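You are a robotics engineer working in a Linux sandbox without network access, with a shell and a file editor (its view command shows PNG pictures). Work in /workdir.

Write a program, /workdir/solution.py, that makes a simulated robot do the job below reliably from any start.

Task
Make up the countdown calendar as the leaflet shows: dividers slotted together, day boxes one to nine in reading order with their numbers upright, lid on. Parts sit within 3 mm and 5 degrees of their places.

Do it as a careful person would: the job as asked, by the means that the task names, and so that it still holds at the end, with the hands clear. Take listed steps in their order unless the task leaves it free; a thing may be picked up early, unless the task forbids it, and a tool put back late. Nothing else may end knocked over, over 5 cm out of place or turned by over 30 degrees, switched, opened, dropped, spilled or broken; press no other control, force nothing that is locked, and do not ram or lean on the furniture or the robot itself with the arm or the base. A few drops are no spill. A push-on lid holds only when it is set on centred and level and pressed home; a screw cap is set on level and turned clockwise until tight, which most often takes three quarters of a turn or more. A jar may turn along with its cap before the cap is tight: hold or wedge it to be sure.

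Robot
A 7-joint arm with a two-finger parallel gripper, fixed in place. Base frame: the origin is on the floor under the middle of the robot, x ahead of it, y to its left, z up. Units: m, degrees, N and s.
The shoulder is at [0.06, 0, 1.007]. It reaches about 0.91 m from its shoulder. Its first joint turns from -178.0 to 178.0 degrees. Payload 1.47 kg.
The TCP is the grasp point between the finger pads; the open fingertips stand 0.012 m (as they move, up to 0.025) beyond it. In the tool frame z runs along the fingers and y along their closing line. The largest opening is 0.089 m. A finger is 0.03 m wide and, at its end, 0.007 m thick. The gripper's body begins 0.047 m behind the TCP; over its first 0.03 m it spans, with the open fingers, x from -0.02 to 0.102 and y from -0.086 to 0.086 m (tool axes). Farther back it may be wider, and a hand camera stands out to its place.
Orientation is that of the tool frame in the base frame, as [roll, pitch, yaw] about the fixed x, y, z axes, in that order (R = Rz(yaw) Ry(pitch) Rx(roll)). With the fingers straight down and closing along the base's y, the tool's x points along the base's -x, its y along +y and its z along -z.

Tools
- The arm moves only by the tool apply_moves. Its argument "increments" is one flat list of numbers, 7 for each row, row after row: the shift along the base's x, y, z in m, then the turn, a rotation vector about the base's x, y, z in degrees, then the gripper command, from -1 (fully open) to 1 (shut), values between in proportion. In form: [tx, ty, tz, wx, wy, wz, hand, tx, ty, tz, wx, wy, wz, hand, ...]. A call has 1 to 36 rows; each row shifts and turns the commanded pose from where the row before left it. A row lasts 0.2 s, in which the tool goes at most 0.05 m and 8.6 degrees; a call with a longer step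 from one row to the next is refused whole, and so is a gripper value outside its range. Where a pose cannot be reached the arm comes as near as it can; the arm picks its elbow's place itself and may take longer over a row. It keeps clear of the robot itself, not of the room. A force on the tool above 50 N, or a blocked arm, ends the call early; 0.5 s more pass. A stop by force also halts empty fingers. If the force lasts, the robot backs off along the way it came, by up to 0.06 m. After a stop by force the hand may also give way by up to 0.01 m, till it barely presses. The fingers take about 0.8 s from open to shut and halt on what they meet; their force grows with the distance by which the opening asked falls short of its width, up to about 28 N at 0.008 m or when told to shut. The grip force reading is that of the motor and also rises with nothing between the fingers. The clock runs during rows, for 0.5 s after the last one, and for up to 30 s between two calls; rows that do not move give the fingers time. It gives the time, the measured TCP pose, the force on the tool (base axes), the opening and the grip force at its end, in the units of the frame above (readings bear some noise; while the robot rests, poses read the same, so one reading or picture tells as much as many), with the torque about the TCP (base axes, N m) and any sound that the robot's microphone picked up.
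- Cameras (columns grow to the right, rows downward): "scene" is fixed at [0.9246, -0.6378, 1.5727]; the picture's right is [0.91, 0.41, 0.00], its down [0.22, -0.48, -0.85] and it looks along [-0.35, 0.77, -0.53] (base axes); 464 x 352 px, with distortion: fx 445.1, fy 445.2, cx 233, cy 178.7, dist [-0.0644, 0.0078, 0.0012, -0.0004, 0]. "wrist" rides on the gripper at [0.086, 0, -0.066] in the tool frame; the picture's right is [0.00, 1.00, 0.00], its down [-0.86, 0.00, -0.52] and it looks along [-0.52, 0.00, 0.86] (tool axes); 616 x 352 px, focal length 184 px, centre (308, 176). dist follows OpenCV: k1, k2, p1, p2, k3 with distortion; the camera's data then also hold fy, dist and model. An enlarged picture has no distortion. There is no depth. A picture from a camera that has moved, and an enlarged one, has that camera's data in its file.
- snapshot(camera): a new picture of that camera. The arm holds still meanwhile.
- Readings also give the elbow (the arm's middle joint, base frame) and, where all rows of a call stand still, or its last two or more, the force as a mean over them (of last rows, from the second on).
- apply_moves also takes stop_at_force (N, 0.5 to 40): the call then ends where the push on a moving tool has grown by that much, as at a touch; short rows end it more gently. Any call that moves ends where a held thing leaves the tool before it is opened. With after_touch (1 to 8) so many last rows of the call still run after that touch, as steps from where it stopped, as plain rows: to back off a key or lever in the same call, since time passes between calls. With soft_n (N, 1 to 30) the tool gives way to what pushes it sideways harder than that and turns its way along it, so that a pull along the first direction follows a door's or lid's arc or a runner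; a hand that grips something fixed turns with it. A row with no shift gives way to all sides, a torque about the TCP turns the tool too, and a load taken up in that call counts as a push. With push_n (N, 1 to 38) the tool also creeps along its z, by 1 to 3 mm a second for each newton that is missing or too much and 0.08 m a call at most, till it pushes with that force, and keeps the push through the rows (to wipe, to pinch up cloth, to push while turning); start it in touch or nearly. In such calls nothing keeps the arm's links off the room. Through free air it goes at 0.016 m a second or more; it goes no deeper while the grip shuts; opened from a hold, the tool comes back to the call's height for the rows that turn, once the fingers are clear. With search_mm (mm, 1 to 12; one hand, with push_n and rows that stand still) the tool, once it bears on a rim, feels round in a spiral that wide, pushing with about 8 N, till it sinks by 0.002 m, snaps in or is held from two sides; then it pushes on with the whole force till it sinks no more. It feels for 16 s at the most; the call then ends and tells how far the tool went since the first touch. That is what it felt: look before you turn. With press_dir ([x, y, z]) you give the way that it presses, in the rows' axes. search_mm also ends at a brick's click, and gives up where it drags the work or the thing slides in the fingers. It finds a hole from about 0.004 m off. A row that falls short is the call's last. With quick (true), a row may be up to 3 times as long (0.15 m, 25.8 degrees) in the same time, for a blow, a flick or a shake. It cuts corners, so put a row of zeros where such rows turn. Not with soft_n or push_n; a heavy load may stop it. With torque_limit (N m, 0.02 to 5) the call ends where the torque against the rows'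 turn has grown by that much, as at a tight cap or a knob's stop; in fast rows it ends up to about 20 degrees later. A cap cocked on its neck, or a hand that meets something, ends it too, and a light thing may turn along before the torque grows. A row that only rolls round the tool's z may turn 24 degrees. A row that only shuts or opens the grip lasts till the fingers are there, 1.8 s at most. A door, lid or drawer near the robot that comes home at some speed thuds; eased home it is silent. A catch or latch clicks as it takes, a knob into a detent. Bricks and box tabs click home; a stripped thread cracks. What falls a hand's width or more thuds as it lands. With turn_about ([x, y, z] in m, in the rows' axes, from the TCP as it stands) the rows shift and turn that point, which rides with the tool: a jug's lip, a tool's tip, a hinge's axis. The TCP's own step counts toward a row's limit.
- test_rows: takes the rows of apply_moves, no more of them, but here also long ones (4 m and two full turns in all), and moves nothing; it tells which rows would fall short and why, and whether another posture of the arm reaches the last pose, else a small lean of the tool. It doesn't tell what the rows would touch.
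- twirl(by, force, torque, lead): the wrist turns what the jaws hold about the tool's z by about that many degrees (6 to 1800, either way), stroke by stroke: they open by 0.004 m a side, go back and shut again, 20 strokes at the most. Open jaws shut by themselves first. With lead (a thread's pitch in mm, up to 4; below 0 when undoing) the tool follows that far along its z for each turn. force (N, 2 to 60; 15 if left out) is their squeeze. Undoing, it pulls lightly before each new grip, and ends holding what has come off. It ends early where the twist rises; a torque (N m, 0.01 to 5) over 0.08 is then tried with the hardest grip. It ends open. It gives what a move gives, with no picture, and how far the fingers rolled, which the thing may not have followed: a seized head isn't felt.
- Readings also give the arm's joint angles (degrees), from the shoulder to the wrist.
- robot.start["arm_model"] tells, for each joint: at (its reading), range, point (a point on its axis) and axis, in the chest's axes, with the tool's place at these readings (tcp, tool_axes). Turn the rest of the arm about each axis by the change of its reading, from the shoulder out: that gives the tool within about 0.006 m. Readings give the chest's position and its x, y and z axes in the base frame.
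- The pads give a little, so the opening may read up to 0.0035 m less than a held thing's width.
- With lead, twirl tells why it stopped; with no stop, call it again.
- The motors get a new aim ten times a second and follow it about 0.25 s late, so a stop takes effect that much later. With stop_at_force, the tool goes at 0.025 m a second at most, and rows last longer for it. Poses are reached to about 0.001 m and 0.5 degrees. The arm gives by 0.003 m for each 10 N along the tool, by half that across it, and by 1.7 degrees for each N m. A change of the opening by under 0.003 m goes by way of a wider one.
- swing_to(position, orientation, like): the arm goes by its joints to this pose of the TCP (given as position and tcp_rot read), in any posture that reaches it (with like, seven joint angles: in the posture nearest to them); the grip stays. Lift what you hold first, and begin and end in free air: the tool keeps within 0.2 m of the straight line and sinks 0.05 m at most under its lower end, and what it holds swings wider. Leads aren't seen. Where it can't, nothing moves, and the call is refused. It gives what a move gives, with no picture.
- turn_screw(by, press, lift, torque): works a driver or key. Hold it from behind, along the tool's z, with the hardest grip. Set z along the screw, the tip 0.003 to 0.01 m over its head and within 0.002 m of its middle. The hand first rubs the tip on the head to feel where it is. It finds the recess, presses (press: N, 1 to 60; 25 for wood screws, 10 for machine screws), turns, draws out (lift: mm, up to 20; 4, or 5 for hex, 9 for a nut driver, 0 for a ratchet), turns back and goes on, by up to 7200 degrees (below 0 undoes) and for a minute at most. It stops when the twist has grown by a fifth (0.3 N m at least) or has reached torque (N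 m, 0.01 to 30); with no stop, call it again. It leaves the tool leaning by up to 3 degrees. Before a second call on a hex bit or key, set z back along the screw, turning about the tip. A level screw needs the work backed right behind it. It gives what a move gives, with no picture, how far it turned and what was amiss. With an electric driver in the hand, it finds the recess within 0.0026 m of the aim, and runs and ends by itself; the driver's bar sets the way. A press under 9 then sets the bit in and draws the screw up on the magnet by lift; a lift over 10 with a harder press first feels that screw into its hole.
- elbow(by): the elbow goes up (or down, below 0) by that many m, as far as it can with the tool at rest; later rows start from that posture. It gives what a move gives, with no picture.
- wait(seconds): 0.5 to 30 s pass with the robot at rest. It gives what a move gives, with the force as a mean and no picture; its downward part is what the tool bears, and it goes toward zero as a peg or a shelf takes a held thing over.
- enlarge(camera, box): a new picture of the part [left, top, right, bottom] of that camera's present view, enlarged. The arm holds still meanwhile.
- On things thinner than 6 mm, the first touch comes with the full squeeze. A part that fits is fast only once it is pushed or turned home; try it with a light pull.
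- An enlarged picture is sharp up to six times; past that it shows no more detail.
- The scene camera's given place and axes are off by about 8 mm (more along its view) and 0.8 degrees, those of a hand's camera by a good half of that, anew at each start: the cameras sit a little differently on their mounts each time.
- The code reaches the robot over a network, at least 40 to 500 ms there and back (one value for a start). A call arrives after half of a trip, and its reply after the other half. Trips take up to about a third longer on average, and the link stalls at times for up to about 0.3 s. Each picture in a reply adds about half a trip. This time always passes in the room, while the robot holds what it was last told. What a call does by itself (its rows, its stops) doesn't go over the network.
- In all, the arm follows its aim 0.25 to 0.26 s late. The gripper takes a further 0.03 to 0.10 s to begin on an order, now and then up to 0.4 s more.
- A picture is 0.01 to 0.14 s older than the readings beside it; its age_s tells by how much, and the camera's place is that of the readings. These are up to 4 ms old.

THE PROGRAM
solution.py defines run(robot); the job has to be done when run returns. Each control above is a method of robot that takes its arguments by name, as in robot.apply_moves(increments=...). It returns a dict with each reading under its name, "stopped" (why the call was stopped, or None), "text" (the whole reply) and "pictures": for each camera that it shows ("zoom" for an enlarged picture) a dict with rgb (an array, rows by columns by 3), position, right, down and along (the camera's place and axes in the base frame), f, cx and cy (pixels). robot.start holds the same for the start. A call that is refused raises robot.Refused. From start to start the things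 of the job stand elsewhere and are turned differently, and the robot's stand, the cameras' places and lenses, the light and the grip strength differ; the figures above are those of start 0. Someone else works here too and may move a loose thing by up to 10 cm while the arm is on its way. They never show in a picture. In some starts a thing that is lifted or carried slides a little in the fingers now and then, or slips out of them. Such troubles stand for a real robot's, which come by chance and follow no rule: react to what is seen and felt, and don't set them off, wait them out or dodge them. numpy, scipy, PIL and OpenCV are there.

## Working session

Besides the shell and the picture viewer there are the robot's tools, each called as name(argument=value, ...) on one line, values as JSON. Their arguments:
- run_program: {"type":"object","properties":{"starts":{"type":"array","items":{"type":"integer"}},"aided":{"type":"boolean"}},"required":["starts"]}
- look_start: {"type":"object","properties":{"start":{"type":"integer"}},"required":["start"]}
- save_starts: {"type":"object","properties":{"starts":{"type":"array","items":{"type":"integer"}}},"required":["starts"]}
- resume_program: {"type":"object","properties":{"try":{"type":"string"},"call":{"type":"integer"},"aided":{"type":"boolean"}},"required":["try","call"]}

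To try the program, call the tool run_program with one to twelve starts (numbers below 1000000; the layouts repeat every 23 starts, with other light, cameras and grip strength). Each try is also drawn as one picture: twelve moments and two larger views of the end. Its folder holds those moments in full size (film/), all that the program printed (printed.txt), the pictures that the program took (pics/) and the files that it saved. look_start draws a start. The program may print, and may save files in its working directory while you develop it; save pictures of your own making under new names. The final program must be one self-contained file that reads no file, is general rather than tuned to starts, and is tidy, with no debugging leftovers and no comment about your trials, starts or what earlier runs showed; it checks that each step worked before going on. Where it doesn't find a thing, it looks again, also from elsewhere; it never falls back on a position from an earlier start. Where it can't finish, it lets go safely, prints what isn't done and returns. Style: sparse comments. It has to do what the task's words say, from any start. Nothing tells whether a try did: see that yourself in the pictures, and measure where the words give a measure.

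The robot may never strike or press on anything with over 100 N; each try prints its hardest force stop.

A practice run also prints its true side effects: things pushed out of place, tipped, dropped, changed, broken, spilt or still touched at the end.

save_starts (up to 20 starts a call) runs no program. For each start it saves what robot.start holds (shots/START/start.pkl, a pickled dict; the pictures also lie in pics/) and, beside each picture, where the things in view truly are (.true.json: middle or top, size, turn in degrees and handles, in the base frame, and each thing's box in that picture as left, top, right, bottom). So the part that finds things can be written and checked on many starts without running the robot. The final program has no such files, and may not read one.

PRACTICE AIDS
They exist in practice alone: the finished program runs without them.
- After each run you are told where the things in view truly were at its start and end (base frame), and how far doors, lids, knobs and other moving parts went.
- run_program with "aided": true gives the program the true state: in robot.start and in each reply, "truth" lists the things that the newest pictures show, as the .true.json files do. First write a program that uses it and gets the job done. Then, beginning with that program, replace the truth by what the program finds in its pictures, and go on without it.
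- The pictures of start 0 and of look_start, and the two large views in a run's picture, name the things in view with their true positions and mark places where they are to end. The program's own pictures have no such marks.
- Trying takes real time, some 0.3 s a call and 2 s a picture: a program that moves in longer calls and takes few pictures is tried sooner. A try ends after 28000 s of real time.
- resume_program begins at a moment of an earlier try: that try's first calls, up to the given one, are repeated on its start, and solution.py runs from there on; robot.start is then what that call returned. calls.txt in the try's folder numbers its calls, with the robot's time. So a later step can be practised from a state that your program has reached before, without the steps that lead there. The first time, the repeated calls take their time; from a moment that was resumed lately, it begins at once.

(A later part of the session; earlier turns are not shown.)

```bash
cd /workdir && cat src/70_job.py
```

```text
RELEASE = 0.0045


def distance_to(blocks, points):
    """The least distance from these points to any of the blocks; negative inside one."""
    least = np.inf
    for pose, half in blocks:
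        q = np.abs((points - pose.p) @ pose.R) - half
        least = min(least, (np.linalg.norm(np.maximum(q, 0), axis=1) + np.minimum(q.max(1), 0)).min())
    return least


def wall_blocks():
    wall = Pose([0, (RIM_OUT + RIM_IN) / 2, -CASE_HEIGHT / 2]), np.array([RIM_OUT, (RIM_OUT - RIM_IN) / 2, CASE_HEIGHT / 2])
    liner = Pose([0, (RIM_IN + LINER_IN) / 2, -CASE_HEIGHT / 2 - LINER_DROP]), np.array([RIM_IN, 0.002, CASE_HEIGHT / 2])
    return [(Pose(R=rz(a)) @ pose, half) for pose, half in (wall, liner) for a in (0, 90, 180, 270)]


class Job:
    def __init__(self, robot):
        self.robot, self.arm = robot, Arm(robot)
        self.board = self.case = self.rack = self.white = None
        self.part = self.grasp = self.held = None
        self.overview = []
        self.blocks = wall_blocks()

    # Moving

    @property
    def clear_height(self):
        """How high the TCP has to be to pass over everything with what it holds."""
        rim = self.board.p[2] + CASE_HEIGHT
        if self.held is None:
            return rim + 0.045
        return rim + 0.019 + max(0.026, self.arm.aim.p[2] - (self.arm.aim @ self.held)(self.part.shape)[:, 2].min())

    def check_hold(self):
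        if self.held is not None and self.arm.opening < 0.5 * self.grasp.width:
            part, below = self.part, flat((self.arm.pose @ self.held).p)
            self.held = None
            part.near = below + (self.board.p[2] - part.shape[:, 2].min()) * UP
            raise Setback(f"the {part.name} slipped out of the fingers")

    def try_go(self, goal, **options):
        arm = self.arm
        for _ in range(2):
            arrived = arm.move(goal, **options)
            if arrived or "left the tool" not in arm.stopped:
                break
            arm.move(rest=3)
            self.check_hold()
        self.check_hold()
        return arrived

    def go(self, goal, **options):
        if not self.try_go(goal, **options):
            raise Setback(f"a move was stopped: {self.arm.stopped}")

    def unwind(self, goal):
        """Brings the arm into a posture from which it can reach the goal, high over the board's front."""
        arm = self.arm
        flange = flat(arm.shoulder) + 0.4 * arm.outward(goal.p) + (self.board.p[2] + 0.26 + arm.WRIST_BACK) * UP
        self.try_go(arm.aim.raised(max(flange[2] - arm.WRIST_BACK - arm.aim.p[2], 0)), speed=0.02)
        self.try_go(Pose(flange + arm.WRIST_BACK * arm.aim.R[:, 2], arm.aim.R), speed=0.02, rest=1)
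        try:
            arm.swing(Pose(flange + arm.WRIST_BACK * goal.R[:, 2], goal.R))
        except self.robot.Refused as refusal:
            raise Setback(refusal)
        self.check_hold()

    def travel(self, goal, height=0.0, grip=None):
        """Up, across and down."""
        arm = self.arm
        height = max(height, self.clear_height)
        pace = dict(grip=grip, rest=1) if self.held is None else dict(speed=0.03, spin=6.0, rest=1)
        if arm.aim.p[2] < height - 0.003:
            self.go(arm.aim.raised(height - arm.aim.p[2]), speed=0.02)
        above = goal.raised(max(height - goal.p[2], 0))
        if not self.try_go(above, **pace):
            self.unwind(above)
            self.go(above, **pace)
        arm.raise_elbow()
        if goal.p[2] < height - 0.001:
            self.go(goal, speed=0.005, stop_at_force=6)

    def look_at(self, points, distance, side=np.zeros(3)):
        """A picture of these points from above and a little to one side, or None if the arm can't get there."""
        ways = [(slant, turn(slant * rz(a)[:, 0])[:, 2]) for slant in (12, 24) for a in range(0, 360, 45)]
        eyes = [(0.5 * slant + 200 * extra - 200 * way @ side, points.mean(0) + (distance + extra) * way)
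                for slant, way in ways for extra in (0, 0.06)]
        pose = self.arm.viewpoint(points, eyes, self.clear_height)
        if pose is None:
            return None
        self.travel(pose, grip=SHUT)
        return self.arm.look(points)

    # Finding the work

    def find_board(self):
        arm, start = self.arm, self.robot.start["pictures"]
        views = [View(start["scene"]), arm.view(start["wrist"])]
        level = arm.shoulder[2] - 0.26
        self.board, share = find_board(views, level, arm.shoulder)
        for swing in (-40, 0, 40, 80):
            if share > 0.25:
                return
            eye = flat(arm.shoulder) + 0.4 * rz(swing)[:, 0] + (level + 0.36) * UP
            arm.move(hand_pose(eye, swing - 180, -20 * rz(swing)[:, 1]), rest=1)
            views.append(arm.look())
            self.board, share = find_board(views, level, arm.shoulder)
        if share < 0.15:
            raise Trouble("the project board was not found")

    def look_over(self):
        """Three pictures along the board."""
        arm, board = self.arm, self.board
        R = hand_pose(board.p, board.yaw - 90, 25 * board.R[:, 0]).R
        stations = sorted((board([x, 0.06, 0.35]) for x in (-0.28, 0.28)), key=lambda p: np.linalg.norm(p - arm.aim.p))
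        self.overview = []
        for eye in (stations[0], np.mean(stations, 0), stations[1]):
            pose = Pose(eye - R @ arm.mount.p, R)
            while not arm.reaches(pose) and np.linalg.norm(flat(pose.p - arm.shoulder)) > 0.4:
                pose = pose.moved(-0.01 * arm.outward(pose.p))
            self.travel(pose, grip=SHUT)
            self.overview.append(arm.look())
        return self.overview

    def spot_case(self, heights):
        near = self.board.raised(CASE_HEIGHT)
        score, case = spot_case(self.overview[1], near, 0.17, range(0, 90, 3), heights)
        for view, x in zip(self.overview[::2], (1, -1)):
            if score < 0.09:
                below = Pose(flat(view.cam.p) + near.p[2] * UP, near.R)
                score, case = max((score, case), spot_case(view, below, 0.17, range(0, 90, 3), heights), key=lambda f: f[0])
        if score < 0.06:
            raise Setback("the case was not found")
        return case

    def calibrate(self):
        """Learns where the hand camera truly sits by looking at the case's rim with the hand turned many ways."""
        arm = self.arm
        self.board, _ = find_board(self.look_over(), self.board.p[2], arm.shoulder)
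        case = self.spot_case(np.arange(-0.04, 0.041, 0.01))
        views = []
        for roll, height, lean, ahead in ((0, 0.16, 0, 0.04), (60, 0.14, -18, -0.03), (140, 0.10, 0, 0.02),
                                          (60, 0.09, 0, 0.02), (-60, 0.14, -18, -0.03), (-140, 0.10, 0, 0.02)):
            frame = rz(heading(arm.outward(case.p)) - 180 - roll)
            pose = hand_pose(case.p + frame @ [ahead, 0, height], heading(frame[:, 0]), lean * frame[:, 1])
            while not arm.reaches(pose) and np.linalg.norm(flat(pose.p - arm.shoulder)) > 0.5:
                pose = pose.moved(-0.01 * arm.outward(pose.p))
            self.travel(pose)
            views.append(arm.look(case(corners(0.1, 0.1, 0, 0))))
        mount, case, error = calibrate(views + self.overview, arm.mount, case)
        if error > 0.4:
            raise Setback("the pictures of the case do not agree")
        arm.mount, self.case, self.white = mount, case, rim_white(views, case)
        self.board, _ = find_board(self.overview, case.p[2] - CASE_HEIGHT, arm.shoulder)

    def find_label(self):
        """Turns the case's frame so that the label is at its front."""
        arm = self.arm
        walls = [self.case @ Pose(R=rz(a)) for a in (0, 90, 180, 270)]
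        shares = []
        for wall in sorted(walls, key=lambda wall: -wall.R[:, 1] @ arm.outward(wall.p)):
            points = wall(corners(RIM_OUT, 0, -CASE_HEIGHT, 0) + [0, -RIM_OUT, 0])
            eyes = [(200 * abs(x) + 100 * z, wall([x, -RIM_OUT - y, z]))
                    for x in (0, -0.06, 0.06) for y, z in ((0.10, 0.16), (0.07, 0.18), (0.10, 0.24))]
            pose = arm.viewpoint(points, eyes, self.clear_height)
            if pose is not None:
                self.travel(pose)
                shares.append((label_share(arm.look(points), wall, self.white), wall))
                if shares[-1][0] > 0.55:
                    break
        share, wall = max(shares, key=lambda s: s[0], default=(0, None))
        if share < 0.3:
            raise Setback("the case's label was not found")
        self.case = wall

    def find_case(self):
        """Finds the case anew after it has been moved."""
        self.look_over()
        case = self.spot_case([0])
        view = self.look_at(case(corners(0.1, 0.1, 0, 0)), 0.24)
        if view is None:
            raise Setback("the case is out of reach")
        case, support = fit_case(view, spot_case(view, case, 0.02, (-3, -1, 1, 3), [0])[1])
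        if support < 0.4:
            raise Setback("the case was not found")
        self.case = case
        self.find_label()

    def find_rack(self, expected):
        for _ in range(4):
            if self.rack is None:
                _, self.rack = max((spot_rack(view, self.board, self.white, self.case) for view in self.overview),
                                   key=lambda f: f[0])
            view = self.look_at(self.rack(corners(0.09, 0.085, 0, 0)), 0.22)
            if view is not None:
                _, near = spot_rack(view, self.board, self.white, self.case)
                self.rack, kinds, worth = fit_rack(view, near, self.white, expected)
                if worth > 0.5 and view.inside(view.project(self.rack(corners(0.082, 0.062, 0, 0)))).all():
                    return self.rack, kinds
                if worth > 0.5:
                    continue
            self.rack = None
            self.look_over()
        raise Setback("the rack with the dividers was not found")

    # Planning

    def clearance(self, tool, opening):
        points = tool(hand_points(opening))
        body = tool(HAND[HAND[:, 2] < -0.04])
        return min(distance_to(self.blocks, self.case.inv()(points)), points[:, 2].min() - self.board.p[2] + BOARD_THICK,
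                   body[:, 2].min() - self.board.p[2] - BOX_HEIGHT - KNOB_HEIGHT)

    def trespass(self, tool):
        """How far the hand reaches past the board's ends, or into the room behind it where the leaflet leans."""
        x, y, z = self.board.inv()(tool(HAND)).T
        behind = (y - BOARD_HALF[1] - 0.05 - 0.5 * z)[np.abs(x) < 0.35]
        return max(behind.max(initial=0), np.abs(x).max() - BOARD_HALF[0] - 0.19)

    def can_work(self, tool, opening):
        return self.arm.reaches(tool) and self.arm.reaches(tool.raised(0.07)) and self.clearance(tool, opening) > 0.0015

    def seat_for(self, part, held, margin=0.0):
        """A seat that the part can be put into as it is held, or None."""
        tools = [(seat, self.case @ seat @ held.inv()) for seat in part.seats if not part.tumbled]
        tools.sort(key=lambda t: abs(self.arm.roll(t[1])))
        return next((seat for seat, tool in tools if self.can_work(tool, part.width + RELEASE + margin)), None)

    def choose_grasp(self, part, pose):
        def first_cost(grasp):
            tool = pose @ grasp.tool
            tried = sum(np.all(np.abs(step(tool, failed)) < [0.01] * 3 + [20] * 3) for failed in part.failed)
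            return grasp.cost + 0.03 * abs(self.arm.roll(tool)) + 120 * tried

        best = (np.inf, None)
        for cost, grasp in sorted(((first_cost(grasp), grasp) for grasp in part.grasps()), key=lambda option: option[0]):
            if cost >= best[0]:
                break
            tool = pose @ grasp.tool
            if tool.R[2, 2] < -0.6 and self.can_work(tool, grasp.width + part.room + 0.002):
                cost += 1500 * self.trespass(tool) + 22 * (self.seat_for(part, grasp.tool.inv(), 0.003) is None)
                best = min(best, (cost, grasp), key=lambda option: option[0])
        if best[1] is None:
            raise Setback(f"the {part.name} cannot be reached where it lies")
        return best[1]

    # Handling

    def pick(self, part):
        arm = self.arm
        pose = part.locate()
        part.near = pose.p
        grasp = self.choose_grasp(part, pose)
        vantage = part.vantage(pose, grasp.tool)
        self.travel(vantage, grip=grip_for(grasp.width + part.room))
        arm.settle(vantage, 0.0015)
        pose = part.confirm(pose)
        if pose is None:
            raise Setback(f"the {part.name} is no longer where it was seen")
        goal = pose @ grasp.tool
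        back = -goal.R[:, 2] if part.tumbled else pose.R[:, 2]
        above = goal.moved(0.55 * part.standoff * back)
        part.failed.append(goal)
        self.go(above, speed=0.005, stop_at_force=4)
        arm.settle(above)
        if not arm.move(goal, speed=0.002, stop_at_force=3) and not arm.is_at(goal, 0.003, 3):
            raise Setback(f"the fingers met something on their way to the {part.name}")
        arm.settle(goal, 0.001)
        arm.set_grip(SHUT)
        if abs(arm.opening - grasp.width) > min(0.003, 0.6 * grasp.width):
            self.let_go()
            raise Setback(f"the grasp of the {part.name} failed")
        part.failed.pop()
        held = arm.pose.inv() @ pose
        self.part, self.grasp, self.held = part, grasp, held if part.tumbled else part.gripped(held)
        self.go(arm.aim.moved(0.02 * unit(back + UP)), speed=0.004, stop_at_force=12)

    def let_go(self):
        self.held = None
        self.arm.move(grip=grip_for(self.arm.opening + RELEASE), rest=2)
        self.try_go(self.arm.aim.raised(0.012), speed=0.004)
        self.try_go(self.arm.aim.raised(0.035), speed=0.02, rest=1)

    def sight(self, part):
        """Hovers over the part's seat and measures the case and the part in the hand. Returns the seat."""
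        arm = self.arm
        for _ in range(4):
            seat = self.seat_for(part, self.held)
            if seat is None:
                return None
            hover = (self.case @ seat @ self.held.inv()).raised(part.hover - seat.p[2] - part.shape[:, 2].min())
            if np.linalg.norm(flat(hover.p - arm.aim.p)) > 0.01:
                self.travel(hover, hover.p[2])
            self.go(hover, speed=0.01, rest=1)
            case, support = fit_case(arm.look(), self.case)
            if support < 0.4:
                self.find_case()
                continue
            self.case = case
            held = part.in_hand(self.held)
            self.go(None, rest=1)
            if held is None:
                return None
            self.held = held
            if self.seat_for(part, held) is seat:
                return seat
        return None

    def lower(self, goal, speed, force):
        """Lowers the held part to the goal. Returns the force on it if it comes to bear on something, or None."""
        arm = self.arm
        for _ in range(5):
            if self.try_go(goal, speed=speed, stop_at_force=force):
                return None
            if arm.stopped == arm.FELL_SHORT:
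                raise Setback(arm.stopped)
            arm.move(arm.aim.raised(-0.0008), rest=5)
            self.check_hold()
            push = np.array(arm.reading["mean force"])
            if push[2] > 1.0 + 0.4 * np.linalg.norm(push[:2]):
                return push
            goal = goal.moved(0.00015 * flat(push))
        return None

    def lies_flush(self, top, force):
        """Presses the shut fingertips on the origin of a level frame, and tells whether they come to rest there."""
        arm = self.arm
        tools = [top @ knob_pinch(np.zeros(3), yaw, lean, 0) for lean in (0, 8, 16, 24, 32) for yaw in (0, 90, 180, 270)]
        tools = [tool for tool in tools if arm.reaches(tool) and arm.reaches(tool.raised(0.07))]
        if not tools:
            raise Setback("the case is out of reach")
        tool = min(tools, key=lambda tool: 20 * np.linalg.norm(hand_angles(tool)[1]) + abs(arm.roll(tool) - arm.present_roll))
        self.travel(tool.raised(0.03), grip=SHUT)
        if self.lower(tool.raised(0.008), 0.004, force) is None:
            self.lower(tool.raised(-0.004 - 0.0003 * force), 0.0008, force)
        height = arm.pose.p[2] - tool.p[2]
        self.go(arm.aim.raised(0.02), speed=0.005)
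        return -0.0035 < height < 0.001

    def place(self, part):
        """Puts the held part into its seat and returns that seat's pose."""
        for _ in range(3):
            seat = self.sight(part)
            if seat is None:
                break
            if part.insert(seat):
                self.let_go()
                return self.case @ seat
        self.put_aside()
        raise Setback(f"the {part.name} has to be grasped anew")

    def free_spots(self, radius):
        """Bare places on the board within easy reach, best first."""
        plan = Plan(self.board, *BOARD_HALF, 0.004)
        pictures = [plan.of(view) for view in self.overview]
        colours = tint(np.vstack([image[valid] for image, valid in pictures]))
        paint = Paint(np.median(colours[colours[:, 0] - self.white[0] < -0.15], 0), 0.2)
        bare = sum(valid * (paint(image) - 0.6) for image, valid in pictures) > 0
        room = cv2.distanceTransform(np.pad(bare, 1).astype(np.uint8), cv2.DIST_L2, 3)[1:-1, 1:-1] * plan.step
        span = np.linalg.norm((plan.points - self.arm.shoulder)[..., :2], axis=-1)
        way = np.linalg.norm(plan.points - self.arm.aim.p, axis=-1)
        score = np.minimum(room, radius + 0.015) - 0.5 * np.maximum(np.abs(span - 0.48) - 0.1, 0) - 0.02 * way
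        for _ in range(8):
            _, where = best_pixel(score)
            yield plan.point(*where)
            cv2.circle(score, where, 8, -1, -1)

    def put_aside(self):
        part, held = self.part, self.held
        for poses in part.parking_places():
            tools = [pose @ held.inv() for pose in poses]
            tools = [tool for tool in tools if self.can_work(tool, self.grasp.width + part.room) and self.trespass(tool) < 0.01]
            if tools:
                tool = min(tools, key=lambda tool: abs(self.arm.roll(tool)))
                self.travel(tool.raised(0.06))
                if self.lower(tool.raised(0.024), 0.005, 4) is None:
                    self.arm.settle(tool.raised(0.024))
                    self.lower(tool.raised(-0.012), 0.0015, 3)
                    part.near = flat((tool @ held)(part.shape).mean(0)) + (self.board.p[2] - part.shape[:, 2].min()) * UP
                    self.let_go()
                    return
        raise Trouble(f"there is no room to set the {part.name} down")

    def install(self, part):
        """Returns whether the part ends in its seat."""
        for _ in range(8):
            try:
                if self.held is None:
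                    self.pick(part)
                seat = self.place(part)
                part.near = seat.p
                if part.seated(seat):
                    self.blocks += part.blocks
                    return True
                print(f"the {part.name} does not sit right")
            except Setback as setback:
                print(setback)
        if self.held is not None:
            self.put_aside()
        return False

    def prepare(self):
        self.find_board()
        self.arm.trespass = self.trespass
        for stage in (self.calibrate, self.find_label):
            for tries_left in (2, 1, 0):
                try:
                    stage()
                    break
                except Setback as setback:
                    if not tries_left:
                        raise Trouble(setback)

    def withdraw(self):
        """Sets down whatever is still held, and lifts the hand clear."""
        arm = self.arm
        if self.held is not None:
            self.held = None
            arm.move(arm.aim.raised(self.board.p[2] - arm.aim.p[2]), speed=0.003, stop_at_force=3)
            self.let_go()
        if self.board is not None:
            arm.move(arm.aim.raised(max(self.board.p[2] + 0.24 - arm.aim.p[2], 0)), speed=0.02, rest=1)


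def run(robot):
    job = Job(robot)
    missing = "everything"
    try:
        job.prepare()
        stages = [[Divider(job, kind, side) for side in (1, -1)] for kind in ("brown", "grey")]
        stages += [[DayBox(job, number) for number in range(1, 10)], [Lid(job)]]
        for parts in stages:
            for part in parts * 2:
                missing = ", ".join(p.name for stage in stages for p in stage if not p.done)
                part.done = part.done or job.install(part)
            if not all(part.done for part in parts):
                break
        missing = ", ".join(p.name for stage in stages for p in stage if not p.done)
    except (Trouble, Setback, robot.Refused) as trouble:
        print(trouble)
    job.withdraw()
    print(f"Not done: {missing}." if missing else "The calendar is made up.")
```

```bash
cd /workdir && cat src/20_edges.py src/40_box.py src/50_card.py
```

```text
def line(a, b, step):
    """Points along a segment, each with its direction."""
    a, b = np.array(a, float), np.array(b, float)
    n = max(int(np.linalg.norm(b - a) / step), 1)
    return np.hstack([a + (np.arange(n)[:, None] + 0.5) / n * (b - a), np.tile(unit(b - a), (n, 1))])


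def square(half, z, step, gap=0.0):
    """Edge points of a square, anticlockwise from above."""
    side = line([-half + gap, -half, z], [half - gap, -half, z], step)
    return np.vstack([np.hstack([side[:, :3] @ rz(a).T, side[:, 3:] @ rz(a).T]) for a in (0, 90, 180, 270)])


def placed(pose, edges):
    return np.hstack([pose(edges[:, :3]), edges[:, 3:] @ pose.R.T])


def across(view, edges):
    """Pixels of edge points, and unit normals that point to the left of each edge as the camera sees it."""
    uv = view.project(edges[:, :3])
    along = unit(view.project(edges[:, :3] + 1e-4 * edges[:, 3:]) - uv)
    return uv, np.stack([along[:, 1], -along[:, 0]], -1)


def profiles(view, uv, normal, reach, image=None, spread=1.5):
    """The picture along each normal in half-pixel steps, averaged a little along the edge."""
    steps = np.arange(-np.ceil(reach * 2), np.ceil(reach * 2) + 1) / 2
    along = np.stack([-normal[:, 1], normal[:, 0]], -1)
    grid = uv[:, None] + steps[None, :, None] * normal[:, None]
    return steps, sum(view.sample(grid + s * spread * along[:, None], image) for s in (-1, -0.5, 0, 0.5, 1)) / 5


def slope(profile):
    """Change per pixel along the profiles, smoothed."""
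    kernel = np.array([-1, -3, -4, 0, 4, 3, 1], np.float32) / 13
    padded = np.concatenate([profile[:, :1]] * 3 + [profile] + [profile[:, -1:]] * 3, 1)
    return sum(k * padded[:, i:i + profile.shape[1]] for i, k in enumerate(kernel) if k)


def peaks(steps, strength, reach, fits=1.0):
    """Offset and worth of the best local maximum in each row; nearer ones and those that fit are preferred."""
    middle = strength[:, 1:-1]
    worth = (strength * fits)[:, 1:-1]
    top = (middle >= strength[:, :-2]) & (middle >= strength[:, 2:]) & (np.abs(steps[1:-1]) <= reach)
    i = np.argmax(np.where(top, worth * np.exp(-0.7 * (steps[1:-1] / reach) ** 2), -1e9), 1)
    rows = np.arange(len(strength))
    a, b, c = (strength[rows, i + k] for k in (0, 1, 2))
    offset = steps[i + 1] + np.clip(0.25 * (a - c) / np.minimum(a - 2 * b + c, -1e-6), -0.5, 0.5)
    return offset, np.where(top.any(1), worth[rows, i], 0)


def solve(residuals, n, scale, prior=None, rounds=6):
    """Robust Gauss-Newton from zero. residuals(x) gives errors and weights; prior gives each unknown's spread."""
    x = np.zeros(n)
    stiffness = np.zeros(n) + 1e-9 if prior is None else 1 / np.asarray(prior, float) ** 2
    r0, weight = residuals(x)
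    J = np.column_stack([(residuals(x + 0.01 * e)[0] - r0) / 0.01 for e in np.eye(n)])
    for k in range(rounds):
        r = r0 + J @ x
        w = weight / (1 + (r / (scale * max(3 - k, 1))) ** 2) ** 2
        x = -np.linalg.solve((J.T * w) @ J + np.diag(stiffness), (J.T * w) @ r0)
    return x, r0 + J @ x


class Plan:
    """A grid on a level plane, for looking at pictures from straight above."""

    def __init__(self, frame, half_x, half_y, step):
        self.frame, self.step = frame, step
        self.middle = np.array([round(half_x / step), round(half_y / step)])
        x, y = np.meshgrid(*(np.arange(-m, m + 1) * step for m in self.middle))
        self.points = frame(np.stack([x, y, 0 * x], -1))

    def of(self, view):
        """The picture laid on the grid, and where it is valid."""
        uv = view.project(self.points)
        blur = 0.45 * self.step / max(view.pixel_size(self.frame.p), 1e-5)
        image = cv2.GaussianBlur(view.rgb, (0, 0), min(blur, 6)) if blur > 0.6 else view.rgb
        valid = view.inside(uv, 1)
        if view.tool is not None:
            coarse = self.points[::3, ::3]
            hidden = hidden_by_hand(view, coarse.reshape(-1, 3)).reshape(coarse.shape[:2])
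            hidden = cv2.dilate(hidden.astype(np.uint8), np.ones((3, 3), np.uint8))
            valid &= hidden.repeat(3, 0).repeat(3, 1)[:valid.shape[0], :valid.shape[1]] == 0
        return view.sample(uv, image), valid

    def point(self, column, row):
        return self.frame([*((np.array([column, row]) - self.middle) * self.step), 0])

    def turned(self, image, angle):
        """The image on this grid turned about its middle, and a function from its pixels to points."""
        R = rz(angle)[:2, :2]
        M = np.column_stack([R, self.middle - R @ self.middle])
        out = cv2.warpAffine(image, M, image.shape[1::-1], flags=cv2.INTER_LINEAR | cv2.WARP_INVERSE_MAP)
        return out, lambda column, row: self.point(*(M @ [column, row, 1]))


def shifted(image, dx, dy):
    return cv2.warpAffine(image, np.array([[1, 0, -dx], [0, 1, -dy]], float), image.shape[1::-1])


def best_pixel(score):
    _, value, _, where = cv2.minMaxLoc(score.astype(np.float32))
    return value, where


def tint(rgb):
    """Colour without brightness: red against green, and blue against both."""
    log = np.log(np.asarray(rgb, np.float32) + 8)
    return np.stack([log[..., 0] - log[..., 1], log[..., 2] - (log[..., 0] + log[..., 1]) / 2], -1)


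class Paint:
    """Tells how much a colour is like that of one part."""

    def __init__(self, tint, tolerance):
        self.tint, self.tolerance = np.asarray(tint), tolerance

    def __call__(self, rgb):
        rgb = np.asarray(rgb, np.float32)
        level = rgb.max(-1, keepdims=True)
        shade = np.exp([self.tint[0] / 2, -self.tint[0] / 2, self.tint[1]])
        shade = shade / shade.max()
        # Very bright light clips the strongest channel, and dim light dulls the colour.
        glare = np.clip(rgb[..., np.argsort(shade)[1], None] / np.sort(shade)[1], 255, 400)
        expected = np.where(level > 248, np.minimum(shade * glare, 255), shade * (level + 8) - 8)
        expected = np.maximum(expected, 8 * shade)
        distance = np.linalg.norm(tint(rgb) - tint(expected), axis=-1)
        return (1 / (1 + (distance / self.tolerance) ** 4) * np.clip(level[..., 0] / 12 - 0.7, 0, 1)).astype(np.float32)


def ring(step, inner, outer):
    n = int(outer / step) + 1
    radius = np.hypot(*np.mgrid[-n:n + 1, -n:n + 1]) * step
    kernel = ((radius >= inner) & (radius <= outer)).astype(np.float32)
    return kernel / kernel.sum()


def corners(half_x, half_y, low, high):
    return np.array([[x, y, z] for x in (-half_x, half_x) for y in (-half_y, half_y) for z in (low, high)])


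class Marks:
    """Edge points of a model, matched with where a picture shows them."""

    def __init__(self, view, points, uv, normal, weight):
        self.view, self.points, self.uv, self.normal, self.weight = view, points, uv, normal, weight

    def errors(self, pose):
        """In millimetres."""
        pixels = ((self.view.project(pose(self.points)) - self.uv) * self.normal).sum(1)
        return pixels * self.view.pixel_size(pose.p) * 1000


def fit_pose(match, pose, reaches, prior, axes=np.eye(3)):
    """Refines a pose on edges. match(pose, reach) gives Marks; prior is in mm and degrees about the axes."""
    for reach in reaches:
        marks = match(pose, reach)
        weight = np.concatenate([m.weight for m in marks])
        if len(weight) < 8:
            return pose, 0.0

        def changed(x):
            return pose.moved(axes @ x[:3] / 1000, axes @ x[3:])

        def residuals(x):
            trial = changed(x)
            return np.concatenate([m.errors(trial) for m in marks]), weight

        x, errors = solve(residuals, 6, 400 * reach, prior)
        pose = changed(x)
    return pose, float(np.mean(np.minimum(weight, 1) / (1 + (errors / (500 * reaches[-1])) ** 2)))


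# A box's frame lies in the middle of its top, with the number toward -y, upright as seen from there.
BOX_HALF, BOX_HEIGHT, BOX_ROUND, KNOB_RADIUS, KNOB_HEIGHT = 0.0228, 0.032, 0.0015, 0.0064, 0.012
KNOB_AT, BOX_MIDDLE = np.array([0, 0.002, 0]), -BOX_HEIGHT / 2 * UP
BOX_TINTS = {1: (1.06, -0.63), 2: (0.0, 0.04), 3: (-0.66, 0.05), 4: (0.17, -1.17), 5: (-0.56, 0.72),
             6: (0.32, -0.04), 7: (-1.09, 0.59), 8: (0.53, -1.18), 9: (0.36, 0.48)}
BOX_TOLERANCE = {1: 0.28, 2: 0.12, 3: 0.20, 4: 0.22, 5: 0.25, 6: 0.14, 7: 0.28, 8: 0.24, 9: 0.25}
DARK_INK, WOOD_TINT = (2, 4, 6), (0.2, -0.45)


class BoxPaint(Paint):
    def __init__(self, number, white):
        super().__init__(white + BOX_TINTS[number], BOX_TOLERANCE[number])
        self.number = number


def spot_box(views, paint, plan, count=3):
    """The likeliest places of a box on this grid, best first, each with its score."""
    total, weight = 0.0, 1e-6
    for view in views:
        image, valid = plan.of(view)
        like = paint(image) * valid
        cover = cv2.filter2D(valid.astype(np.float32), -1, ring(plan.step, 0, 0.022))
        body = cv2.filter2D(like, -1, ring(plan.step, 0.008, 0.021)) / np.maximum(cover, 0.6)
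        around = cv2.filter2D(like, -1, ring(plan.step, 0.040, 0.052))
        w = np.clip(cover * 2 - 1, 0, 1) * unit(view.cam.p - plan.points)[..., 2] ** 6
        total, weight = total + w * (body - 1.5 * around), weight + w
    score = (total / (weight + 0.01)).astype(np.float32)
    found = []
    for _ in range(count):
        value, where = best_pixel(score)
        found.append((value, plan.point(*where)))
        cv2.circle(score, where, int(0.04 / plan.step), -1, -1)
    return found


def box_outline(eye):
    """Edges of a box seen from this point: its outline, the creases within, and the knob's outline.

    The paint lies to the left of each edge."""
    vertex = corners(BOX_HALF - BOX_ROUND, BOX_HALF - BOX_ROUND, BOX_ROUND - BOX_HEIGHT, -BOX_ROUND)
    faces = [(1, 5, 7, 3), (0, 2, 6, 4), (0, 4, 5, 1), (4, 6, 7, 5), (6, 2, 3, 7), (2, 0, 1, 3)]
    sides = {}
    for face in faces:
        a, b, c = vertex[list(face[:3])]
        normal = unit(np.cross(b - a, c - b))
        sides.update({(face[i - 1], face[i]): (normal @ unit(eye - a), normal) for i in range(4)})
    outline, creases = [], [np.zeros((0, 6))]
    for (a, b), (facing, normal) in sides.items():
        along = unit(vertex[b] - vertex[a])
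        ends = vertex[[a, b]] + 0.0015 * np.outer([1, -1], along)
        if facing > 0 >= sides[b, a][0]:
            outline.append(line(*ends + BOX_ROUND * unit(np.cross(along, eye - ends[0])), 0.0017))
        elif a < b and min(facing, sides[b, a][0]) > 0.12:
            creases.append(line(*ends + BOX_ROUND * unit(normal + sides[b, a][1]), 0.0025))
    angle = np.radians(np.arange(0, 360, 12))
    out = np.column_stack([np.cos(angle), np.sin(angle), 0 * angle])
    height = np.where(out @ (eye - KNOB_AT) > KNOB_RADIUS, 0, KNOB_HEIGHT)
    knob = np.hstack([KNOB_AT + KNOB_RADIUS * out + height[:, None] * UP, np.cross(out, UP)])
    return np.vstack(outline), np.vstack(creases), knob if unit(eye)[2] > 0.5 else knob[:0]


def behind_knob(eye, points):
    axis = KNOB_AT + np.linspace(0, KNOB_HEIGHT, 6)[:, None] * UP - eye
    rays = unit(points - eye)
    miss = np.linalg.norm(np.cross(rays[:, None], axis[None]), axis=-1).min(1)
    return (miss < KNOB_RADIUS + 0.0015) & (eye[2] > -0.01)


def box_marks(view, box, reach, paint, hidden=None, knob=True):
    eye = box.inv()(view.cam.p)
    parts = box_outline(eye)
    model = np.vstack(parts)
    kind = np.repeat([0, 1, 2], [len(part) for part in parts])
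    edges = placed(box, model)
    uv, normal = across(view, edges)
    ok = view.inside(uv, 3) & ~hidden_by_hand(view, edges[:, :3])
    ok &= np.where(kind == 2, knob, ~behind_knob(eye, model[:, :3]))
    if hidden is not None:
        ok &= ~hidden(edges[:, :3])
    model, kind, uv, normal = model[ok], kind[ok], uv[ok], normal[ok]
    if not ok.any():
        return Marks(view, model[:, :3], uv, normal, np.zeros(0))
    size = view.pixel_size(box.p)
    pixels = max(reach / size, 1.2)
    steps, profile = profiles(view, uv, normal, pixels + 4, spread=max(1.5, 0.0005 / size))
    contrast = np.linalg.norm(slope(profile), axis=-1) / np.sqrt(profile.mean(-1) + 20)
    like = np.pad(paint(profile), ((0, 0), (6, 6)), mode="edge")
    left, right = like[:, 12:], like[:, :-12]
    fits = np.where(kind[:, None] == 1, np.minimum(left, right) * 0.8, left * (1.15 - right))
    fits = cv2.blur(fits, (7, 1))
    offset, height = peaks(steps, contrast, pixels, fits)
    weight = np.clip(height / 0.25, 0, 1) * np.choose(kind, [1, 0.7, 2])
    return Marks(view, model[:, :3], uv + offset[:, None] * normal, normal, weight)


def fit_box(views, box, paint, prior=(4, 4, 3, 6, 6, 6), reaches=(0.004, 0.0025, 0.0015, 0.001, 0.0007),
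            axes=np.eye(3), **options):
    return fit_pose(lambda pose, reach: [box_marks(view, pose, reach, paint, **options) for view in views],
                    box, reaches, prior, axes)


def number_by_colour(view, box, white, depth=0.0):
    colours = view.sample(view.project(box(square(0.016 - depth / 4, -depth, 0.002)[:, :3])))
    return max(BOX_TINTS, key=lambda number: np.median(BoxPaint(number, white)(colours)))


def ink_by_side(view, box, paint):
    """How much ink lies where the number would be, for each quarter turn of the box."""
    plan = Plan(box, 0.024, 0.024, 0.0004)
    image, valid = plan.of(view)
    light = -np.log(image.max(-1) + 10) if paint.number in DARK_INK else np.log(image.min(-1) + 10)
    ink = np.clip(cv2.morphologyEx(light, cv2.MORPH_TOPHAT, np.ones((13, 13), np.uint8)) / 0.35 - 0.7, 0, 1)
    shares = []
    for quarter in range(4):
        frame = (box @ Pose(R=rz(90 * quarter))).inv()
        points = frame(plan.points.reshape(-1, 3))
        patch = (np.abs(points[:, 0]) < 0.0042) & (np.abs(points[:, 1] + 0.0155) < 0.0055) & valid.ravel()
        patch[patch] = ~behind_knob(frame(view.cam.p), points[patch])
        shares.append(float(ink.ravel()[patch].sum() / max(patch.sum(), 250)))
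    return np.array(shares)


def find_box(view, paint, near, spread, **options):
    """An upright or leaning box close to a point on its top. Returns its pose and the support that it has."""
    plan = Plan(Pose(near), spread + 0.04, spread + 0.04, 0.001)
    image, valid = plan.of(view)
    like = (paint(image) - 0.4) * valid
    found = []
    for angle in range(0, 90, 5):
        turned, point = plan.turned(like.astype(np.float32), angle)
        inner = cv2.blur(turned, (45, 45)) * 45 ** 2
        outer = cv2.blur(turned, (57, 57)) * 57 ** 2 - inner
        score = inner - 0.7 * outer - 2 * cv2.blur(turned, (13, 13)) * 13 ** 2
        value, where = best_pixel(score[30:-30, 30:-30])
        found.append((value, angle, point(where[0] + 30, where[1] + 30)))
    _, angle, middle = max(found, key=lambda f: f[0])
    rough = (5, 5, 2, 0.1, 0.1, 6), (0.005, 0.003, 0.002)
    box, _ = fit_box([view], Pose(middle, rz(angle)), paint, *rough, knob=False, **options)
    box = box @ Pose(R=rz(90 * np.argmax(ink_by_side(view, box, paint))))
    fits = []
    for lean in [np.zeros(3)] + [13 * rz(a)[:, 0] for a in range(0, 360, 60)]:
        start, _ = fit_box([view], box.moved(spin=lean), paint, *rough, **options)
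        fits.append(fit_box([view], start, paint, reaches=(0.002, 0.0015, 0.001, 0.0007), **options))
    box, support = max(fits, key=lambda fit: fit[1] - 0.001 * fit[0].tilt)
    ink = ink_by_side(view, box, paint)
    return box, support * (ink[0] > max(0.12, 1.5 * ink[1:].max()))


def find_tumbled_box(views, paint, near, white):
    """A box in any attitude, from pictures taken from two sides. Which side bears the number stays open."""
    likes = [paint(view.rgb) for view in views]
    grid = near + np.mgrid[-0.04:0.04:0.002, -0.04:0.04:0.002, -0.03:0.06:0.002].reshape(3, -1).T
    votes = sum(view.sample(view.project(grid), cv2.GaussianBlur(like, (0, 0), 0.014 / view.pixel_size(near)))
                for view, like in zip(views, likes))
    middle = grid[votes.argmax()]

    def cover(box):
        total = 0.0
        for view, like in zip(views, likes):
            hull = cv2.convexHull(view.project(box(corners(BOX_HALF, BOX_HALF, -BOX_HEIGHT, 0))).astype(np.int32))
            total += (like - 0.4)[cv2.fillConvexPoly(np.zeros(like.shape, np.uint8), hull, 1) > 0].sum()
        return total

    attitudes = [rz(azimuth) @ turn([tilt, 0, 0]) @ rz(spin) for tilt in range(0, 91, 15) for spin in range(0, 90, 15)
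                 for azimuth in np.arange(0, 360, 15 / max(np.sin(np.radians(tilt)), 0.04))]
    starts = sorted((Pose(middle - R @ BOX_MIDDLE, R) for R in attitudes), key=cover)[-14:]
    box, support = max((fit_box(views, start, paint, (5, 5, 5, 10, 10, 10), knob=False) for start in starts),
                       key=lambda fit: fit[1])
    if number_by_colour(views[0], box, white, BOX_HEIGHT / 2) != paint.number:
        return box, 0.0
    flipped = box @ Pose(2 * BOX_MIDDLE, turn([180, 0, 0]))
    return max((box, flipped), key=lambda pose: sum(knob_signs(view, pose, white) for view in views)), support


def knob_signs(view, box, white):
    """How much a wooden knob stands out from its surroundings on this box's top."""
    eye = box.inv()(view.cam.p)
    if unit(eye)[2] < -0.25:
        return 0.0
    axis = np.linspace(0.7, 1, 4)[:, None] * KNOB_HEIGHT * UP
    side = unit(np.cross(UP, eye))
    knob, left, right = (view.sample(view.project(box(axis + s * 0.012 * side))) for s in (0, 1, -1))
    apart = np.minimum(*(np.linalg.norm(np.log(knob + 10) - np.log(beside + 10), axis=1) for beside in (left, right)))
    return float(np.mean(np.minimum(apart, 0.5) * Paint(white + WOOD_TINT, 0.4)(knob)))


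# A divider's frame lies in the middle of its top edge, with x along it. The rack's lies level with the top edges.
CARD_HALF, CARD_THICK, CARD_HEIGHT = 0.077, 0.002, 0.034
CARD_TINTS = {"brown": (0.23, -0.40), "grey": (0.0, 0.03)}
RACK_HALF, RACK_TOP, RACK_RAILS = (0.066, 0.076), 0.040, 0.020
RACK_SLOTS = (-0.06, -0.02, 0.02, 0.06)


def card_paint(kind, white):
    return Paint(white + CARD_TINTS[kind], 0.16)


def ridge_of(image, width):
    """How much each pixel stands out from those this many rows above and below it."""
    image = image.astype(np.float32)
    above, below = (np.linalg.norm(image - shifted(image, 0, s * width), axis=-1) for s in (1, -1))
    return np.minimum(above, below) / np.sqrt(image.mean(-1) + 20)


def spot_rack(view, board, white, avoid):
    """The rack is a patch of bare wood on the green board, crossed by thin bright lines."""
    plan = Plan(board.raised(RACK_RAILS), 0.46, 0.24, 0.002)
    image, valid = plan.of(view)
    bare = np.clip((tint(image) - white)[..., 0] / 0.12 + 1.3, 0, 1)
    valid &= np.abs(avoid.inv()(plan.points)[..., :2]).max(-1) > RIM_OUT + 0.005
    layers = np.dstack([(bare - 0.5) * valid, np.log(image[..., 2] + 10)]).astype(np.float32)
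    found = []
    for angle in range(0, 180, 3):
        both, point = plan.turned(layers, angle)
        wood, light = both[..., 0], both[..., 1]
        inner = cv2.blur(wood, (61, 69))
        sides = [shifted(cv2.blur(wood, (9, 69)), s * 40, 0) for s in (1, -1)]
        ends = [shifted(cv2.blur(wood, (61, 5)), 0, s * 42) for s in (1, -1)]
        lines = cv2.blur(np.clip(2 * light - shifted(light, 0, 3) - shifted(light, 0, -3), -0.3, 1), (65, 1))
        lines = cv2.dilate(lines, np.ones((69, 1), np.uint8))
        value, where = best_pixel(inner - (sum(sides) + np.minimum(*ends)) / 3 + 0.5 * lines)
        found.append((value, angle, point(*where)))
    value, angle, middle = max(found, key=lambda f: f[0])
    return value, Pose(middle, board.R @ rz(wrap(angle, 180))).raised(RACK_TOP - RACK_RAILS)


def fit_rack(view, near, white, expected):
    """The rack's pose from the dividers of the expected kinds in it, and the kind of divider in each slot."""
    found = []
    for frame in (near, near @ Pose(R=rz(90))):
        plan = Plan(frame, 0.11, 0.10, 0.0005)
        image, valid = plan.of(view)
        ridge = np.clip(ridge_of(image, 5) / 3, 0, 1) * valid
        layers = [(ridge * card_paint(kind, white)(image)).astype(np.float32) for kind in expected]
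        for angle in np.arange(-6, 6.1, 0.5):
            turned, (point, *_) = zip(*(plan.turned(layer, angle) for layer in layers))
            lines = np.max([cv2.blur(layer, (309, 1)) for layer in turned], 0)
            value, where = best_pixel(sum(shifted(lines, 0, int(y / plan.step)) for y in RACK_SLOTS)[150:-150, 180:-180])
            found.append((value, Pose(point(where[0] + 180, where[1] + 150), frame.R @ rz(angle))))
    value, rack = max(found, key=lambda f: f[0])
    kinds = []
    for y in RACK_SLOTS:
        x = np.r_[-0.074:-0.067:8j, 0.067:0.074:8j, -0.02:0.02:8j]
        colours = view.sample(view.project(rack(np.column_stack([x, y + 0 * x, 0 * x]))))
        shares = {kind: np.mean(card_paint(kind, white)(colours)) for kind in CARD_TINTS}
        kind = max(shares, key=shares.get)
        kinds.append(kind if shares[kind] > 0.4 else None)
    return rack, kinds, value


def edge_strip(view, card, x, y):
    """The picture on the plane of a divider's top edge: one row for each y, one column for each x."""
    grid = np.stack([*np.meshgrid(x, y), np.zeros((len(y), len(x)))], -1)
    uv = view.project(card(grid))
    return view.sample(uv), view.inside(uv, 1)


def card_line(view, card, reach, paint):
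    """Marks on the middle line of a divider's top edge."""
    step = 0.00025
    x, y = np.arange(-0.073, 0.073, 0.0005), np.arange(-reach - 0.003, reach + 0.003, step)
    strip, valid = edge_strip(view, card, x, y)
    worth = cv2.blur((np.clip(ridge_of(strip, 9) / 2, 0, 1) * paint(strip) * valid).astype(np.float32), (17, 9))
    worth = worth[12:-12, 4::8]
    model = np.column_stack([x[4::8], np.zeros((worth.shape[1], 2))])
    _, normal = across(view, placed(card, np.hstack([model, np.tile([1, 0, 0], (len(model), 1))])))
    found = card(model + y[12 + worth.argmax(0), None] * [0, 1, 0])
    ok = view.inside(view.project(found)) & ~hidden_by_hand(view, found)
    return Marks(view, model[ok], view.project(found)[ok], normal[ok], np.clip(worth.max(0) / 0.5, 0, 1)[ok])


def card_end(view, card, side, reach, paint):
    """A mark on one end of a divider's top edge."""
    end = np.array([[side * CARD_HALF, 0, 0]])
    ray = card.inv()(view.cam.p) - end[0]
    x = side * (CARD_HALF + np.linalg.norm(ray) / ray[2] * np.arange(-reach - 0.003, reach + 0.003, 0.0001))
    strip, valid = edge_strip(view, card, x, np.array([-0.0027, -0.0022, -0.0003, 0, 0.0003, 0.0022, 0.0027]))
    middle, beside = strip[2:5].mean(0), strip[[0, 1, 5, 6]].mean(0)
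    n = int(np.clip(15000 * view.pixel_size(card(end[0])), 3, 14))
    noise = np.sqrt(middle.mean() + 20)

    def change(values):
        kernel = np.r_[np.ones(n), 0, -np.ones(n)] / n
        return np.linalg.norm([np.convolve(channel, kernel, "same") for channel in values.T], axis=0) / noise

    ridge = np.tanh(np.linalg.norm(middle - beside, axis=1) / noise / 1.5)
    inside = np.convolve(paint(middle) * ridge, np.r_[np.zeros(24), np.ones(21)] / 21, "same") * valid.all(0)
    worth = (np.minimum(change(middle), change(middle - beside)) * inside)[30:-30]
    worth *= np.exp(-0.7 * np.linspace(-1, 1, len(worth)) ** 2)
    uv = view.project(card([[x[30 + worth.argmax()], 0, 0]]))
    normal = unit(view.project(card(end * 1.001)) - view.project(card(end)))
    return Marks(view, end, uv, normal, 8 * np.clip([worth.max() / 0.8], 0, 1) ** 2)


def fit_card(view, card, paint):
    """A divider that stands in the rack, seen from within its own plane."""
    level = 0.01, 0.01, 0.01
    card, _ = fit_pose(lambda pose, reach: [card_line(view, pose, reach, paint)], card,
                       (0.006, 0.003, 0.0015), (0.01, 5, *level, 3), card.R)

    def match(pose, reach):
        return [card_line(view, pose, 0.0015, paint)] + [card_end(view, pose, side, reach, paint) for side in (1, -1)]

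    return fit_pose(match, card, (0.008, 0.003, 0.0015), (5, 1, *level, 1), card.R)
```

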